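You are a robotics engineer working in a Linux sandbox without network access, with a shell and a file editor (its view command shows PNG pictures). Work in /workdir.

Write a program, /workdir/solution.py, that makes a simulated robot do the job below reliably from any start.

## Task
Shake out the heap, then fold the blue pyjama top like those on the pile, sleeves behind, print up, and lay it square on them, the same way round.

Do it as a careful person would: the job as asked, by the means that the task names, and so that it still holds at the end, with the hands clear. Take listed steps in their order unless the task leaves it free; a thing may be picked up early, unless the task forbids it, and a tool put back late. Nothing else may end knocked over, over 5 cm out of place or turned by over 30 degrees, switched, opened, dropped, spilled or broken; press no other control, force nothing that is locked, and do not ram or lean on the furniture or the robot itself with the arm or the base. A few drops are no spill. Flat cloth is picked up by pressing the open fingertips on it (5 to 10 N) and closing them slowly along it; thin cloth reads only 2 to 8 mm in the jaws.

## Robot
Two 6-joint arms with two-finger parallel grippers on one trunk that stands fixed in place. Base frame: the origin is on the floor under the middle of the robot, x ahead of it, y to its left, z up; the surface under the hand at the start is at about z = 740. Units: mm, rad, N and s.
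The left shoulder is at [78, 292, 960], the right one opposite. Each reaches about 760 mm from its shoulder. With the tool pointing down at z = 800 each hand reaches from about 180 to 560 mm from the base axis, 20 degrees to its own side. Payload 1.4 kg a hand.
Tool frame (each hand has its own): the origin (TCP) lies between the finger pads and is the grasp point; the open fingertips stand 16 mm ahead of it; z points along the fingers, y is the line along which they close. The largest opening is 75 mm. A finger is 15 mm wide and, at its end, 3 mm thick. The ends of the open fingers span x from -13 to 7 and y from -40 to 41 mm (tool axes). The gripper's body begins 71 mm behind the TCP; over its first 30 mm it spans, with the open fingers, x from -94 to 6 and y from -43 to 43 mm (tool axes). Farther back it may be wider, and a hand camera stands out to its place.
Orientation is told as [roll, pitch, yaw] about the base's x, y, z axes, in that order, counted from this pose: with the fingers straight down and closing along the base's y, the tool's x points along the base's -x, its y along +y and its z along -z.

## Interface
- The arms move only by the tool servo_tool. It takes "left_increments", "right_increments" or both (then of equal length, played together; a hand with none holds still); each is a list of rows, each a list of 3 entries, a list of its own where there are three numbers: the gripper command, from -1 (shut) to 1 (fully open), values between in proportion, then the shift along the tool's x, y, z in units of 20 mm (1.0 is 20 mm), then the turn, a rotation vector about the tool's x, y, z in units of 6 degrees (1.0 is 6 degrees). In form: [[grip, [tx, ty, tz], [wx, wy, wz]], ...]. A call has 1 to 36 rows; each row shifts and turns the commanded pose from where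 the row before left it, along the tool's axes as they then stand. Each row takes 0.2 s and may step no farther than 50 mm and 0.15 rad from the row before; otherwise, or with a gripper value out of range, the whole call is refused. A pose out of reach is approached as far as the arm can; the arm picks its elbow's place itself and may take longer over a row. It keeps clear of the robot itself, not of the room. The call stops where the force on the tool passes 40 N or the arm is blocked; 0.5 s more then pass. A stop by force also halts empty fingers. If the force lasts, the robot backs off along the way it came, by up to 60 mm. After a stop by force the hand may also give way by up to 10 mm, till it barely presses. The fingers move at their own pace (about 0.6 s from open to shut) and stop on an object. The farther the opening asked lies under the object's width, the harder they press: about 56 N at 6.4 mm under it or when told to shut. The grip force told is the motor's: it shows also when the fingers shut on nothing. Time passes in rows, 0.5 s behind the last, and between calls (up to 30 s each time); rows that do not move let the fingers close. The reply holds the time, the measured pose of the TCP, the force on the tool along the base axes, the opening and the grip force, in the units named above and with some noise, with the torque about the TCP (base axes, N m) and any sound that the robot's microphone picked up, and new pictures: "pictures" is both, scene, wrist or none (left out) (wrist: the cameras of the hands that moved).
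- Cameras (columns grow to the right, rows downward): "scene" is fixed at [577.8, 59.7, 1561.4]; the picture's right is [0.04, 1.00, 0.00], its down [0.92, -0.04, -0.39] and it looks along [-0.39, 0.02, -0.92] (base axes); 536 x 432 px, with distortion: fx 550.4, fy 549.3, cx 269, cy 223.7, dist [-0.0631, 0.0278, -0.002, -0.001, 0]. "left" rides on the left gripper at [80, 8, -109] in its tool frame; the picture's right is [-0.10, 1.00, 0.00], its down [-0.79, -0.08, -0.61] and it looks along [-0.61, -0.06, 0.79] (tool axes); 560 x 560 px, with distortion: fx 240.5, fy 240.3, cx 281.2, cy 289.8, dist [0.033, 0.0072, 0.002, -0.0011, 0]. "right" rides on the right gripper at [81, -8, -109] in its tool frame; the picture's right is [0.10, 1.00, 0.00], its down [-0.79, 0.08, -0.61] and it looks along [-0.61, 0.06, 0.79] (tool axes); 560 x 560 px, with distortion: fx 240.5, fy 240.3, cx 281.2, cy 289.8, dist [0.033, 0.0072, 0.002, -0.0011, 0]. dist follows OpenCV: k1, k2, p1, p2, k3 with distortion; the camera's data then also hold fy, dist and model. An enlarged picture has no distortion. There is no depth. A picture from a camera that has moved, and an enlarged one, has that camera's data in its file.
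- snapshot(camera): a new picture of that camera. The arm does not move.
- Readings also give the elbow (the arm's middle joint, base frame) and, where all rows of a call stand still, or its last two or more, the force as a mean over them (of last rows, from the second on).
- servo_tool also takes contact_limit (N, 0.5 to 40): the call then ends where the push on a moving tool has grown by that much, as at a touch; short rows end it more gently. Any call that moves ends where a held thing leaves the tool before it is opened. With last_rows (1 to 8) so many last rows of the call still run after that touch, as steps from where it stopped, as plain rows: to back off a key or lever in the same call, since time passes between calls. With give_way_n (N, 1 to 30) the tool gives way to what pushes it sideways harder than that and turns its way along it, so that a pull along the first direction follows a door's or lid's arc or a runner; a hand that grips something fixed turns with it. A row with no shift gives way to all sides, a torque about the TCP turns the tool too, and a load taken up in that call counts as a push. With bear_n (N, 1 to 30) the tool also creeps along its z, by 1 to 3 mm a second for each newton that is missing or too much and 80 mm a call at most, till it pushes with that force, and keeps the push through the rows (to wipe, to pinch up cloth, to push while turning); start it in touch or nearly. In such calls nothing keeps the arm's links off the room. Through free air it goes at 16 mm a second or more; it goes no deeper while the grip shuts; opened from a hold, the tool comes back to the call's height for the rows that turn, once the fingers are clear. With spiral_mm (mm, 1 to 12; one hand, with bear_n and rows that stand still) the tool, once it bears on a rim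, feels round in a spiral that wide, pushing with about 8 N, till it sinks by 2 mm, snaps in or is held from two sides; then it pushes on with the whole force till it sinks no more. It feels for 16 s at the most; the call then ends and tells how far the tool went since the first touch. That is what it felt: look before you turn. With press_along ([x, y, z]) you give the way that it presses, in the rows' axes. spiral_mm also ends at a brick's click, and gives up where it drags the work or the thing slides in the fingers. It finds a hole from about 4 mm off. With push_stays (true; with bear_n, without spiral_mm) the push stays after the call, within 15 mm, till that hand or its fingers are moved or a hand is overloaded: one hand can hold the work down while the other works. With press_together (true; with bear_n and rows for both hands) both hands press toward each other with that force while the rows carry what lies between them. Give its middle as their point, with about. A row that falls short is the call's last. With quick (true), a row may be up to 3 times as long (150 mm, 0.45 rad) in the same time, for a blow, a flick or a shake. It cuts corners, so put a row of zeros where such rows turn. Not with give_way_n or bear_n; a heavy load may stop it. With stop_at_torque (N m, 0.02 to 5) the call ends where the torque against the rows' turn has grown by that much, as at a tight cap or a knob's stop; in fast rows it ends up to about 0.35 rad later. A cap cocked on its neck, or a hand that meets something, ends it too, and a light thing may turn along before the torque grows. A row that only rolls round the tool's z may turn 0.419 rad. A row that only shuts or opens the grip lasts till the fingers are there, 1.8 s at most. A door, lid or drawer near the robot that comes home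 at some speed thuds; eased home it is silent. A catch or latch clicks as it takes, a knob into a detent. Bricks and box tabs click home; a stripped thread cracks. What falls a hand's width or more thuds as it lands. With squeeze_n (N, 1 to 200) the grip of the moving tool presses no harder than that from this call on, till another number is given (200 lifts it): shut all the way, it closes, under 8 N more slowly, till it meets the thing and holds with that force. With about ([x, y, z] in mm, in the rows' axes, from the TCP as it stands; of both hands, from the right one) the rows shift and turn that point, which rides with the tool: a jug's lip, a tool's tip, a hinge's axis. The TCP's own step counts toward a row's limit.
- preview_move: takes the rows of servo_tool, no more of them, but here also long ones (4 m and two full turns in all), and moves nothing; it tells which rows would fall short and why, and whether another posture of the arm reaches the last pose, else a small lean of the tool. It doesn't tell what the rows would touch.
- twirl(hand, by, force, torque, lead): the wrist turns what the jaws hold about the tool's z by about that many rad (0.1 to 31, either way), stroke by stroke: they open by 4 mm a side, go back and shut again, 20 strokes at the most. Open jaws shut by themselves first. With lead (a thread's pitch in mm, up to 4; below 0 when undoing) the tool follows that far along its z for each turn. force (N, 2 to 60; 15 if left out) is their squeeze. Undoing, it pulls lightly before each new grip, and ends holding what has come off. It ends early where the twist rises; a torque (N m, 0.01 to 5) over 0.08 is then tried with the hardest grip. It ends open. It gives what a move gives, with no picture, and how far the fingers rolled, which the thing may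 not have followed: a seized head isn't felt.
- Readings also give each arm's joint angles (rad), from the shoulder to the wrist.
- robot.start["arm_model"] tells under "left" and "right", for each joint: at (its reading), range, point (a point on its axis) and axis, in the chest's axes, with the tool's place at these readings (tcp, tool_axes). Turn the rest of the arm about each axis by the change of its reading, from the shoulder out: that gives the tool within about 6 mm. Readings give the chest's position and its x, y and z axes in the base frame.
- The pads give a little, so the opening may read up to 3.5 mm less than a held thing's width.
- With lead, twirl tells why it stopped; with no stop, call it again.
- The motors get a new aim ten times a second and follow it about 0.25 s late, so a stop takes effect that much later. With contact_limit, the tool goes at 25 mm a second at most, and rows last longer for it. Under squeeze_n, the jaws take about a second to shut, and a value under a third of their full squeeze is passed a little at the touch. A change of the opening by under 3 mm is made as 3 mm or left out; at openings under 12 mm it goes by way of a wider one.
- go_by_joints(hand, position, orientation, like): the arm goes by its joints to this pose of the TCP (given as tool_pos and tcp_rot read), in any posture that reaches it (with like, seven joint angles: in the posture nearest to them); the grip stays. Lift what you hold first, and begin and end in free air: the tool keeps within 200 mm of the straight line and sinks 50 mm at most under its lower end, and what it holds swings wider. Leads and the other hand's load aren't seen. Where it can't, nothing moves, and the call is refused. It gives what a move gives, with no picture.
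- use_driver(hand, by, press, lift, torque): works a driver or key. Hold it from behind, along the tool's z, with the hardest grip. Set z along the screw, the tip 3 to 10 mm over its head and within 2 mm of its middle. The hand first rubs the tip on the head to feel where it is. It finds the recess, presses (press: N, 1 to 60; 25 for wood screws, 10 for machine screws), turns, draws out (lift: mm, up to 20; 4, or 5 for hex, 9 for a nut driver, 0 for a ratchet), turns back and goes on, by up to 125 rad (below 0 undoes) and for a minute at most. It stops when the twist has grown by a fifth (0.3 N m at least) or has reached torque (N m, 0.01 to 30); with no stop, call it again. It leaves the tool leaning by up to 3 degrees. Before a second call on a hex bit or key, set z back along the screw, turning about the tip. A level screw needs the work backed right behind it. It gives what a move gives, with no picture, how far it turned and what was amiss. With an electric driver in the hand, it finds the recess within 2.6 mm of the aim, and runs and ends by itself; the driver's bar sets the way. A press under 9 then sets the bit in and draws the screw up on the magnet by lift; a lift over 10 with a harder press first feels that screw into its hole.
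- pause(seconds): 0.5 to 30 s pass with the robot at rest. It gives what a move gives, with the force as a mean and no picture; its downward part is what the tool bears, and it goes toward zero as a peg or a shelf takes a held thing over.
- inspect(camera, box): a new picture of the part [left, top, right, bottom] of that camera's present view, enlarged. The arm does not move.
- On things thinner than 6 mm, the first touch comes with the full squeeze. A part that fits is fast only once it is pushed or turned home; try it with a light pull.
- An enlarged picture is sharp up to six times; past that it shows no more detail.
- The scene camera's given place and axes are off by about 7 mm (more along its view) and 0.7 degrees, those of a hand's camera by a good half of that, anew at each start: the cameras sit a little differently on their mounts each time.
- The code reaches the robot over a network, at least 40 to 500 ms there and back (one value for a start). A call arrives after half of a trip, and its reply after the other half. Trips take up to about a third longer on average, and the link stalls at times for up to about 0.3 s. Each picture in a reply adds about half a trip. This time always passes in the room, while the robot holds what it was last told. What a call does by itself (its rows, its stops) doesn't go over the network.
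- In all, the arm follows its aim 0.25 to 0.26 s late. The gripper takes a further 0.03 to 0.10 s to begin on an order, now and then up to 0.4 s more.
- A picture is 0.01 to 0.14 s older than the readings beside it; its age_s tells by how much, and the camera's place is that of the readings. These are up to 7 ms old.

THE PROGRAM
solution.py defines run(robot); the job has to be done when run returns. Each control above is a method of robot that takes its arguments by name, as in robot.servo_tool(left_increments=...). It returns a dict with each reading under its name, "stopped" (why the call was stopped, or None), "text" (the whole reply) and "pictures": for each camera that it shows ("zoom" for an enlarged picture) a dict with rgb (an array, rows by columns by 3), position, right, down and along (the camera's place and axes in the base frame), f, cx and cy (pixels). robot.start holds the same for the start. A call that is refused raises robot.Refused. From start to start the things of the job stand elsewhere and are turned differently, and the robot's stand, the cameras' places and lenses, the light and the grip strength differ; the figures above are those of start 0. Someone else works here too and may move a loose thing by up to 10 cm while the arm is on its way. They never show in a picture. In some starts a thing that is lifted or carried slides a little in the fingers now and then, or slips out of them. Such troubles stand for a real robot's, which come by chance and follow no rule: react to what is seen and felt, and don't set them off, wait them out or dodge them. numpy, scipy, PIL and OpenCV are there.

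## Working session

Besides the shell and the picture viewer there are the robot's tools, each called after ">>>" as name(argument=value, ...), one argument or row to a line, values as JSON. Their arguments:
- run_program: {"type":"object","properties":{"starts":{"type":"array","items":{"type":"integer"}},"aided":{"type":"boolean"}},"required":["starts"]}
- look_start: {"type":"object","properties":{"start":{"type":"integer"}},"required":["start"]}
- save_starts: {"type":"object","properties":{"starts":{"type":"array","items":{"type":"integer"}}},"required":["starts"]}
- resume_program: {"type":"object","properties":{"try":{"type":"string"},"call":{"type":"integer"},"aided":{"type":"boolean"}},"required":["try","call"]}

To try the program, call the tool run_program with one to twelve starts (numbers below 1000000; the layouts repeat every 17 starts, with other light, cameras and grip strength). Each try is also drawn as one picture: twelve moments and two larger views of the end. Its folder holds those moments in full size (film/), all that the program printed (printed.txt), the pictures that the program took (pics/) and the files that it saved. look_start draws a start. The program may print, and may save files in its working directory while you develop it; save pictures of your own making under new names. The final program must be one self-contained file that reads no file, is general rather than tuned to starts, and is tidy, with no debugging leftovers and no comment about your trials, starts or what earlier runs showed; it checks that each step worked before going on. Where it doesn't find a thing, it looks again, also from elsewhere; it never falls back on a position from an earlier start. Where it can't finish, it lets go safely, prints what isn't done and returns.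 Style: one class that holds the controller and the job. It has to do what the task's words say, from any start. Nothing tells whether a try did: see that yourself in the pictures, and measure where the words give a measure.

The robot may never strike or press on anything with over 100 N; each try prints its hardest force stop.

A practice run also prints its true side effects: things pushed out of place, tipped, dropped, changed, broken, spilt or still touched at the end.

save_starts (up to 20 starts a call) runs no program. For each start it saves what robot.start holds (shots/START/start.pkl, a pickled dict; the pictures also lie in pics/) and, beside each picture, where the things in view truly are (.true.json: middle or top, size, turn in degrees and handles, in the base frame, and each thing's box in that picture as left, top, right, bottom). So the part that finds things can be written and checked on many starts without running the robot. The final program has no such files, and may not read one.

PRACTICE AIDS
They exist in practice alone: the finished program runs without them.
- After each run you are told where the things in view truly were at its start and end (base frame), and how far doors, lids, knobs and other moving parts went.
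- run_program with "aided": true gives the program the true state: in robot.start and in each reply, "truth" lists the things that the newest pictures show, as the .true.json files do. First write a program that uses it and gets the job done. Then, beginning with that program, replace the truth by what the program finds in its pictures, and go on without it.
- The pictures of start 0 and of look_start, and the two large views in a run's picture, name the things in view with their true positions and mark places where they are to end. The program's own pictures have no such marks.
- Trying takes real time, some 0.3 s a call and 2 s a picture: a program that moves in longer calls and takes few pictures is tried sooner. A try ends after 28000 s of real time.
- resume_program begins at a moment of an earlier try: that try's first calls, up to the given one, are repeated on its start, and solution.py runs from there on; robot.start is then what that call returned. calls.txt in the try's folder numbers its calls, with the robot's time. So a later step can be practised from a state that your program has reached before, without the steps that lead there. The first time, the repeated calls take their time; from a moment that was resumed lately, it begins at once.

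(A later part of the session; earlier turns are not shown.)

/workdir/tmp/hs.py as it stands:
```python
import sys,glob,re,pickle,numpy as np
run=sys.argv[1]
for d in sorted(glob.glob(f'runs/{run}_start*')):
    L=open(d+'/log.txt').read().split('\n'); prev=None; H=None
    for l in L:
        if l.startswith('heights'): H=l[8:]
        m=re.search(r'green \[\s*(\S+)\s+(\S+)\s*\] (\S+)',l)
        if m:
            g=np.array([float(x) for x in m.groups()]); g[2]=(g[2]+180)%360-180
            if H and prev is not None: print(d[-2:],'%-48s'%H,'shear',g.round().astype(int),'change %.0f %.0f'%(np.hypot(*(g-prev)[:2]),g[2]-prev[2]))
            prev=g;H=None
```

```bash
cd /workdir && grep -E 'LAY|SCORE|score|SETBACK|EXC|thin|stopped in' runs/043_start*/log.txt | grep -v LAYOUT | cut -c1-260 | head -80
```

```text
runs/043_start51/log.txt:pile score 0.91 679
runs/043_start51/log.txt:pile score 0.92 682
runs/043_start51/log.txt:pile score 0.92 695
runs/043_start51/log.txt:pile score 0.9 731
runs/043_start51/log.txt:thin 3.6
runs/043_start51/log.txt:LAY corners [[96, -91], [108, 80], [-104, 77], [-104, -67]] neck [81. 23.] top 838.0 own [[90, 7], [101, -34], [-3, 25], [-35, -21]]
runs/043_start51/log.txt:SCORE corners [[104, -93], [109, 80], [-105, 79], [-99, -80]] neck [81. 23.] top 836.0 own [[92, 7], [102, -41], [-2, 24], [-33, -21]]
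runs/043_start51/log.txt:pile score 0.83 475
runs/043_start51/log.txt:score corners [[104, -93], [109, 80], [-105, 79], [-99, -80]] neck [81. 23.] top 836.0 own [[92, 7], [102, -41], [-2, 24], [-33, -21]]
runs/043_start51/log.txt:pile score 0.81 437
runs/043_start51/log.txt:score corners [[105, -92], [109, 81], [-105, 78], [-99, -80]] neck [82. 24.] top 836.0 own [[91, 7], [103, -39], [-1, 24], [-33, -21]]
runs/043_start51/log.txt:pile score 0.83 436
runs/043_start51/log.txt:score corners [[109, -81], [109, 82], [-105, 79], [-99, -79]] neck [81. 25.] top 835.0 own [[92, 8], [103, -36], [-2, 25], [-33, -20]]
runs/043_start51/log.txt:pile score 0.8 413
runs/043_start51/log.txt:score corners [[-98, -83], [111, -81], [107, 82], [-108, 75]] neck [80. 24.] top 833.0 own [[92, 7], [103, -36], [-2, 22], [-32, -24]]
runs/043_start51/log.txt:pile score 0.8 405
runs/043_start51/log.txt:score corners [[111, -87], [109, 77], [-107, 71], [-98, -87]] neck [82. 19.] top 833.0 own [[92, 2], [104, -40], [-1, 18], [-32, -28]]
runs/043_start51/log.txt:pile score 0.83 410
runs/043_start51/log.txt:score corners [[110, -87], [107, 76], [-108, 70], [-98, -88]] neck [81. 18.] top 833.0 own [[91, 1], [103, -41], [-2, 17], [-32, -29]]
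runs/043_start52/log.txt:pile score 0.89 735
runs/043_start52/log.txt:pile score 0.91 742
runs/043_start52/log.txt:pile score 0.9 726
runs/043_start52/log.txt:pile score 0.89 703
runs/043_start52/log.txt:pile score 0.84 745
runs/043_start52/log.txt:LAY corners [[102, -90], [105, 91], [-106, 101], [-104, -75]] neck [ 87. -12.] top 831.0 own [[96, 49], [91, -70], [-15, 25], [-20, 2]]
runs/043_start52/log.txt:SCORE corners [[109, -84], [112, 88], [-106, 102], [-104, -78]] neck [88. -8.] top 824.0 own [[96, 49], [94, -66], [-15, 27], [-20, 2]]
runs/043_start52/log.txt:pile score 0.82 568
runs/043_start52/log.txt:score corners [[109, -84], [112, 88], [-106, 102], [-104, -78]] neck [88. -8.] top 824.0 own [[96, 49], [94, -66], [-15, 27], [-20, 2]]
runs/043_start52/log.txt:pile score 0.82 574
runs/043_start52/log.txt:score corners [[109, -84], [113, 88], [-98, 107], [-104, -78]] neck [89. -8.] top 823.0 own [[96, 49], [95, -66], [-14, 26], [-19, 1]]
runs/043_start52/log.txt:pile score 0.77 545
runs/043_start52/log.txt:score corners [[111, -84], [112, 88], [-105, 100], [-101, -80]] neck [89. -7.] top 822.0 own [[97, 49], [96, -66], [-13, 26], [-19, 2]]
runs/043_start52/log.txt:pile score 0.76 555
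runs/043_start52/log.txt:score corners [[-100, -83], [114, -83], [111, 88], [-106, 94]] neck [90. -8.] top 823.0 own [[96, 49], [98, -66], [-14, 24], [-18, -1]]
runs/043_start52/log.txt:pile score 0.79 559
runs/043_start52/log.txt:score corners [[112, -88], [113, 83], [-105, 93], [-103, -85]] neck [ 90. -13.] top 823.0 own [[97, 43], [96, -72], [-13, 21], [-18, -4]]
runs/043_start52/log.txt:pile score 0.79 559
runs/043_start52/log.txt:score corners [[113, -85], [112, 86], [-106, 94], [-101, -84]] neck [ 90. -11.] top 823.0 own [[97, 46], [97, -69], [-13, 23], [-18, -2]]
runs/043_start52/log.txt:pile score 0.79 565
runs/043_start52/log.txt:score corners [[-102, -85], [113, -86], [112, 85], [-106, 94]] neck [ 90. -10.] top 823.0 own [[96, 46], [97, -69], [-13, 22], [-18, -3]]
runs/043_start52/log.txt:pile score 0.81 581
runs/043_start52/log.txt:score corners [[113, -87], [112, 85], [-107, 91], [-102, -88]] neck [ 90. -12.] top 823.0 own [[95, 45], [97, -70], [-13, 20], [-19, -6]]
runs/043_start52/log.txt:pile score 0.8 566
runs/043_start52/log.txt:score corners [[114, -86], [111, 85], [-108, 90], [-101, -89]] neck [ 90. -12.] top 823.0 own [[95, 45], [98, -71], [-14, 19], [-19, -6]]
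runs/043_start52/log.txt:pile score 0.8 588
runs/043_start52/log.txt:score corners [[113, -92], [111, 79], [-108, 86], [-103, -93]] neck [ 89. -18.] top 823.0 own [[96, 39], [96, -76], [-14, 15], [-19, -11]]
runs/043_start52/log.txt:pile score 0.79 586
runs/043_start52/log.txt:score corners [[112, -95], [110, 77], [-108, 85], [-104, -93]] neck [ 89. -20.] top 823.0 own [[95, 37], [96, -78], [-14, 13], [-19, -12]]
runs/043_start52/log.txt:pile score 0.83 536
runs/043_start52/log.txt:score corners [[-102, -102], [113, -95], [106, 77], [-109, 77]] neck [ 88. -21.] top 822.0 own [[93, 36], [98, -79], [-16, 8], [-21, -17]]
runs/043_start52/log.txt:EXC Unfinished('the pile is 65 mm and 14 degrees from where it lay') [('run', 1477), ('work', 1423), ('return_pile', 1483), ('return_pile', 1201)]
runs/043_start53/log.txt:pile score 0.69 678
runs/043_start53/log.txt:pile score 0.81 706
runs/043_start53/log.txt:pile score 0.92 685
runs/043_start53/log.txt:pile score 0.88 695
runs/043_start53/log.txt:LAY corners [[108, -79], [127, 83], [-82, 87], [-104, -75]] neck [113. -12.] top 820.0 own [[109, 7], [81, -56], [35, 50], [18, -12]]
runs/043_start53/log.txt:SCORE corners [[95, -96], [127, 83], [-83, 88], [-103, -76]] neck [112. -11.] top 820.0 own [[108, 7], [81, -56], [35, 52], [18, -12]]
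runs/043_start53/log.txt:pile score 0.9 588
runs/043_start53/log.txt:score corners [[95, -96], [127, 83], [-83, 88], [-103, -76]] neck [112. -11.] top 820.0 own [[108, 7], [81, -56], [35, 52], [18, -12]]
runs/043_start53/log.txt:pile score 0.84 586
runs/043_start53/log.txt:score corners [[91, -97], [126, 83], [-84, 90], [-106, -73]] neck [109. -11.] top 820.0 own [[106, 7], [78, -55], [34, 52], [16, -11]]
runs/043_start53/log.txt:pile score 0.84 582
runs/043_start53/log.txt:score corners [[91, -98], [114, 81], [-86, 88], [-109, -75]] neck [107. -12.] top 820.0 own [[105, 6], [76, -56], [31, 50], [14, -12]]
runs/043_start53/log.txt:pile score 0.83 588
runs/043_start53/log.txt:score corners [[92, -98], [116, 80], [-83, 88], [-106, -74]] neck [110. -13.] top 820.0 own [[107, 6], [79, -57], [34, 50], [17, -12]]
runs/043_start53/log.txt:pile score 0.87 589
runs/043_start53/log.txt:score corners [[97, -98], [120, 80], [-78, 88], [-102, -75]] neck [114. -13.] top 820.0 own [[112, 5], [84, -57], [38, 50], [21, -12]]
runs/043_start53/log.txt:t 293.2 real 1205 ['stopped in row 1 (right hand): the force on the tool passed its limit at 40 N (the readings are from after the stop); the commanded pose is now the measured one'] | r [ 465 -308  766] e[ 2  9 -8] F[-7  1  0] g0.0
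runs/043_start53/log.txt:pile score 0.71 612
runs/043_start53/log.txt:score corners [[97, -99], [121, 79], [-78, 88], [-102, -74]] neck [114. -14.] top 820.0 own [[112, 4], [83, -57], [38, 50], [21, -13]]
runs/043_start53/log.txt:pile score 0.69 569
runs/043_start53/log.txt:score corners [[98, -100], [120, 79], [-79, 86], [-101, -77]] neck [114. -15.] top 820.0 own [[112, 4], [84, -58], [38, 48], [21, -15]]
runs/043_start53/log.txt:pile score 0.8 571
runs/043_start53/log.txt:score corners [[97, -104], [120, 76], [-78, 84], [-102, -79]] neck [114. -18.] top 820.0 own [[111, 0], [84, -61], [38, 45], [21, -17]]
runs/043_start53/log.txt:pile score 0.75 586
runs/043_start53/log.txt:score corners [[96, -107], [121, 73], [-78, 82], [-102, -81]] neck [114. -21.] top 820.0 own [[111, -4], [84, -65], [39, 42], [21, -20]]
runs/043_start53/log.txt:pile score 0.77 570
runs/043_start53/log.txt:score corners [[96, -108], [121, 71], [-78, 81], [-102, -81]] neck [114. -22.] top 820.0 own [[112, -5], [84, -66], [39, 41], [22, -21]]
runs/043_start54/log.txt:pile score 0.92 666
runs/043_start54/log.txt:pile score 0.93 667
```

```bash
cd /workdir && python3 dev/st.py 043 '*' 'end,push:-1' 1.6 6; python3 tmp/reg.py 043 | tail -30; python3 tmp/hs.py 043 | tail -20
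```

```text
12
centre s mean 2.9 sd 7.3 [ 2.25 -0.1 ] +- [3.38 0.38] res 7.3
centre s mean 2.9 sd 7.3 [4.13 0.   0.16] +- [7.28 0.51 0.43] res 7.3
centre s mean 2.9 sd 7.3 [-1.7   0.64  0.03  2.09 -0.47] +- [3.37 0.41 0.15 0.72 0.28] res 5.4
neck s mean 96.0 sd 8.2 [93.23 -0.39] +- [3.64 0.41] res 7.9
neck s mean 96.0 sd 8.2 [96.98 -0.2   0.52] +- [7.77 0.54 0.46] res 7.8
neck s mean 96.0 sd 8.2 [92.87  0.53 -0.16  2.05  0.43] +- [3.18 0.39 0.14 0.68 0.27] res 5.1
collar mean 107.7 sd 8.4 [106.81  -0.12] +- [3.88 0.43] res 8.4
collar mean 107.7 sd 8.4 [106.97  -0.11   0.13] +- [8.39 0.58 0.5 ] res 8.4
collar mean 107.7 sd 8.4 [102.54   0.61   0.05   2.14  -0.51] +- [4.15 0.5  0.18 0.88 0.35] res 6.7
fold mean -101.8 sd 7.0 [-102.31   -0.07] +- [3.23 0.36] res 7.0
fold mean -101.8 sd 7.0 [-98.71   0.12   0.19] +- [6.89 0.48 0.41] res 6.9
fold mean -101.8 sd 7.0 [-105.93    0.66    0.02    2.04   -0.43] +- [3.2  0.39 0.14 0.68 0.27] res 5.1
centre t mean -0.7 sd 4.5 [-0.96 -0.03  0.01] +- [2.6  0.26 0.12] res 4.5
centre t mean -0.7 sd 4.5 [-0.53  0.09  0.13] +- [1.36 0.13 0.15] res 4.3
neck t mean 3.5 sd 11.4 [ 8.1  0.5 -0.2] +- [6.39 0.65 0.3 ] res 11.1
neck t mean 3.5 sd 11.4 [4.25 0.04 0.28] +- [3.56 0.33 0.4 ] res 11.2
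near mean -82.3 sd 4.6 [-79.53   0.27  -0.16] +- [2.44 0.25 0.12] res 4.2
near mean -82.3 sd 4.6 [-81.94  -0.19  -0.03] +- [1.33 0.12 0.15] res 4.2
far mean 80.9 sd 8.2 [77.61 -0.33  0.19] +- [4.6  0.47 0.22] res 8.0
far mean 80.9 sd 8.2 [80.88  0.38  0.28] +- [2.18 0.2  0.24] res 6.8
61 [1, -1, -3, -2, 1, 3, 1, 1, 1, -1, -2, 1, 1, 1, 0, 0] shear [-15 -11   3] change 1 1
61 [3, 1, 1, 3, 5, 5, 5, 6, 6, 6]                   shear [-15  -7   2] change 4 -1
61 [2, 3, 5, 3, 3, 2]                               shear [-11 -10   2] change 5 0
61 [5, 3, -1, -3, -2, 0, 3, 3, -1, -1]              shear [-10  -2   0] change 9 -2
61 [4, 0, -2, -3, -1, 0, 4, 6, 7, 8, 6, -6, -5, -4, 2, 5] shear [-14   0  -1] change 5 -1
61 [3, 2, 2, -2, -5, -1, 0, 0, 0, 1, 3, 5, 6, 5]    shear [-8  4 -2] change 8 -1
65 [2, -1, 0, 2, 2, 2, 0, 0, 0, -2, -1, -1, 0, 0, -1, 0] shear [-4  2 -3] change 3 0
65 [2, 2, 2, -5, -3, -1, 6, 6, 7, 6]                shear [-2  4 -4] change 3 -1
65 [3, 5, -1, -6, 0, 1, 3, 0, 3, 1, -2, -2]         shear [ 3  0 -4] change 6 0
65 [5, 6, 2, -5, -4, -4, 6, 9, 9, 9, 10, 10, 11, 11] shear [ 0  9 -2] change 9 2
65 [4, 1, 2, 2, 1, -6, -2, -1, 5, 5, 6, 6]          shear [ 3  9 -3] change 2 -1
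66 [2, 3, 2, 2, 2, 2, 3, 2, 2, 2]                   shear [-5  4 -3] change 3 -1
66 [6, 6, 4, 0, -2, -2, -1, 0, 1, 3]                shear [-3  6 -4] change 4 -1
66 [6, 5, 4, -4, 3, 1, 0, -4]                       shear [ 0  0 -4] change 7 0
66 [6, 7, 1, -4, -2, -3, 3, 1, 4, 3]                shear [ 3  7 -4] change 7 0
66 [2, 2, 2, 2, -4, -4]                             shear [ 4  7 -3] change 1 1
66 [2, 4, -3, -4, -2, 4, 5, 2, 2, -4, -4, -3, 3, -3, 8, 8] shear [ 0  1 -3] change 7 0
66 [2, 0, 2, 4, -3, -3]                             shear [ 0  2 -3] change 1 0
66 [4, 3, 1, -3, -1, -2, 0, 3, 3, -2, -2, 5]        shear [-3  2 -4] change 4 -1
66 [6, 2, 3, -2, -2, -1, -1, 0, 0, 0]               shear [-2  6 -3] change 3 1
```

View /workdir/tmp/a.png

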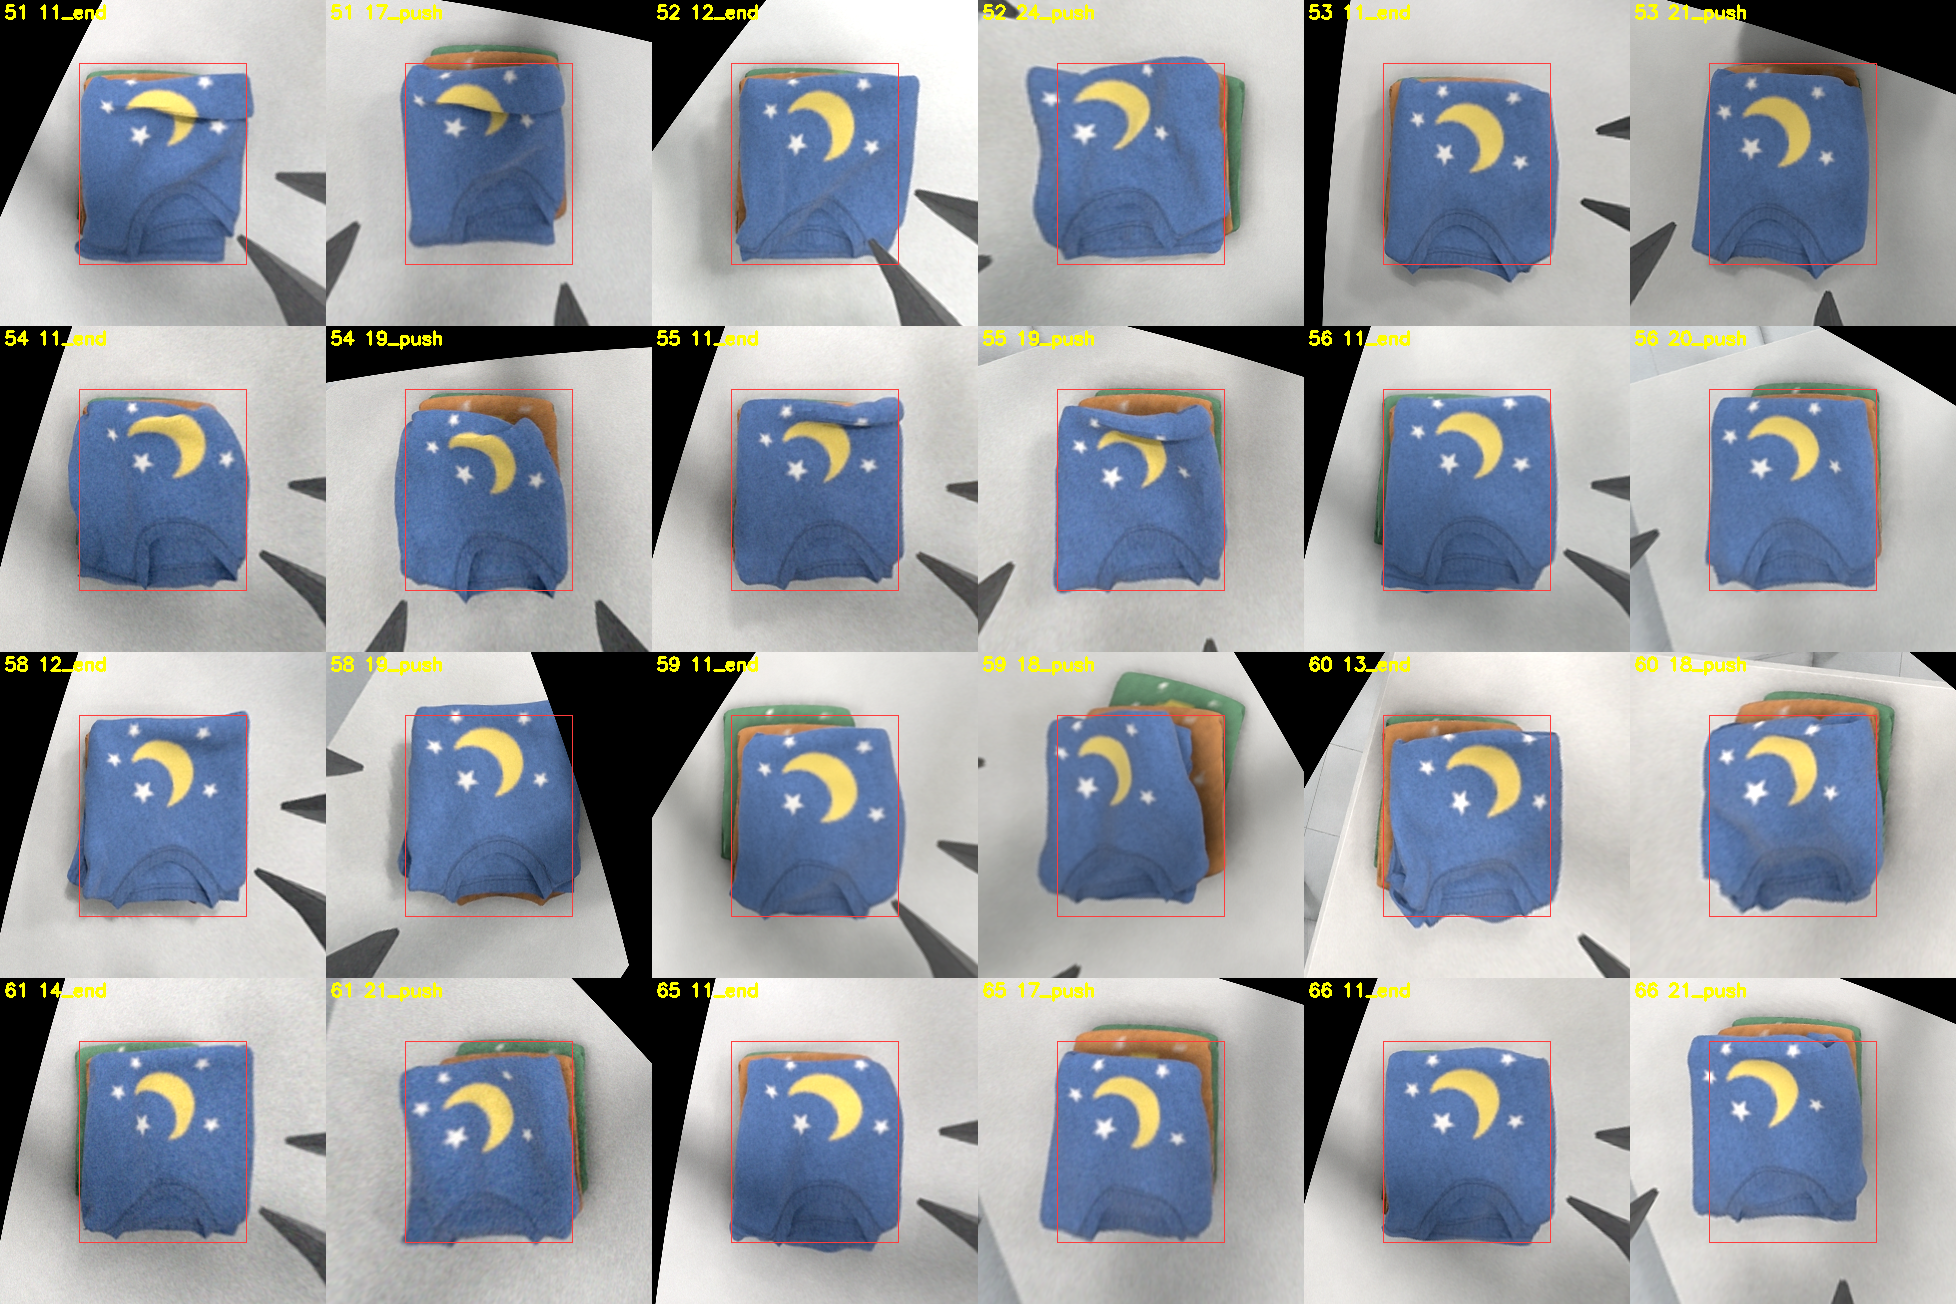

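```bash
cd /workdir && for d in runs/043_start*; do echo "== $d"; grep -E '^SCORE' $d/log.txt | cut -c1-110; grep -E '^score' $d/log.txt | tail -1 | cut -c1-110; grep -E 'SETBACK|EXC|^thin' $d/log.txt | cut -c1-150; grep -E 'pile at' $d/log.txt | tail -1 | cut -c1-200; done
```

```text
== runs/043_start51
SCORE corners [[104, -93], [109, 80], [-105, 79], [-99, -80]] neck [81. 23.] top 836.0 own [[92, 7], [102, -41
score corners [[110, -87], [107, 76], [-108, 70], [-98, -88]] neck [81. 18.] top 833.0 own [[91, 1], [103, -41
thin 3.6
pile at [ 511.4 -514.8] -2 off [9.6 1.2] 2
== runs/043_start52
SCORE corners [[109, -84], [112, 88], [-106, 102], [-104, -78]] neck [88. -8.] top 824.0 own [[96, 49], [94, -
score corners [[-102, -102], [113, -95], [106, 77], [-109, 77]] neck [ 88. -21.] top 822.0 own [[93, 36], [98,
EXC Unfinished('the pile is 65 mm and 14 degrees from where it lay') [('run', 1477), ('work', 1423), ('return_pile', 1483), ('return_pile', 1201)]
pile at [ -56.8 -881.3] -1 off [ 47.5 -44.4] 14
== runs/043_start53
SCORE corners [[95, -96], [127, 83], [-83, 88], [-103, -76]] neck [112. -11.] top 820.0 own [[108, 7], [81, -5
score corners [[96, -108], [121, 71], [-78, 81], [-102, -81]] neck [114. -22.] top 820.0 own [[112, -5], [84, 
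pile at [  27.  -581.3] -74 off [ -7.4 -13.9] -2
== runs/043_start54
SCORE corners [[106, -93], [126, 81], [-93, 54], [-105, -81]] neck [100.  27.] top 837.0 own [[114, 2], [93, -
score corners [[119, -92], [129, 75], [-83, 49], [-94, -85]] neck [109.  22.] top 837.0 own [[121, -4], [104, 
pile at [ 381.9 -510.4] -34 off [9.1 5.3] -3
== runs/043_start55
SCORE corners [[91, -92], [97, 93], [-105, 79], [-104, -83]] neck [96. 12.] top 835.0 own [[92, 38], [97, -30]
score corners [[93, -95], [97, 88], [-108, 71], [-103, -92]] neck [94. 10.] top 833.0 own [[91, 34], [98, -32]
pile at [ 429.3 -609. ] -16 off [ 7.  -9.7] 9
== runs/043_start56
SCORE corners [[111, -96], [117, 95], [-108, 86], [-111, -77]] neck [89.  9.] top 820.0 own [[102, 30], [107, 
score corners [[111, -104], [114, 84], [-111, 71], [-112, -92]] neck [88. -3.] top 820.0 own [[100, 18], [106,
pile at [ 353.  -699.4] -17 off [ 12.4 -21.7] -7
== runs/043_start58
SCORE corners [[92, -88], [96, 92], [-119, 79], [-110, -80]] neck [93.  3.] top 823.0 own [[88, 29], [90, -26]
score corners [[-120, -84], [81, -93], [85, 87], [-133, 74]] neck [82. -1.] top 818.0 own [[77, 24], [79, -32]
thin 3.6
pile at [  48.4 -556.6] -11 off [-7.3 11.1] 1
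== runs/043_start59
SCORE corners [[86, -97], [119, 71], [-105, 60], [-96, -73]] neck [105.  -1.] top 837.0 own [[90, 2], [83, -21
score corners [[-95, -97], [91, -119], [117, 55], [-107, 36]] neck [105. -23.] top 835.0 own [[91, -21], [85, 
pile at [ 494.  -600.8] 31 off [ 10.3 -28.3] 4
== runs/043_start60
SCORE corners [[120, -54], [123, 75], [-101, 89], [-88, -81]] neck [92. 12.] top 826.0 own [[100, -14], [107, 
score corners [[-87, -85], [122, -55], [122, 75], [-105, 84]] neck [92. 12.] top 825.0 own [[102, -14], [109, 
thin 3.4
pile at [ 742.9 -255.7] 54 off [-14.1  10.8] 6
== runs/043_start61
SCORE corners [[101, -93], [105, 88], [-114, 83], [-106, -80]] neck [99. -3.] top 821.0 own [[87, 20], [92, -4
score corners [[-93, -97], [102, -96], [103, 80], [-112, 70]] neck [102. -10.] top 818.0 own [[90, 12], [95, -
SETBACK the top does not lie flat
pile at [ 554.1 -659.8] 23 off [  2.8 -18.7] 3
== runs/043_start65
SCORE corners [[111, -98], [134, 74], [-84, 75], [-99, -73]] neck [101.   5.] top 824.0 own [[129, 19], [106, 
score corners [[118, -99], [136, 72], [-81, 66], [-94, -83]] neck [106.   1.] top 823.0 own [[130, 15], [113, 
pile at [ 465.8 -701.7] -25 off [ 11.5 -23.6] 1
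== runs/043_start66
SCORE corners [[109, -87], [117, 88], [-101, 78], [-101, -91]] neck [97.  3.] top 830.0 own [[102, 29], [91, -
score corners [[109, -92], [116, 84], [-103, 66], [-99, -102]] neck [96. -3.] top 829.0 own [[100, 23], [90, -
pile at [ 398.5 -676.3] -19 off [ 18.6 -21. ] -6
```

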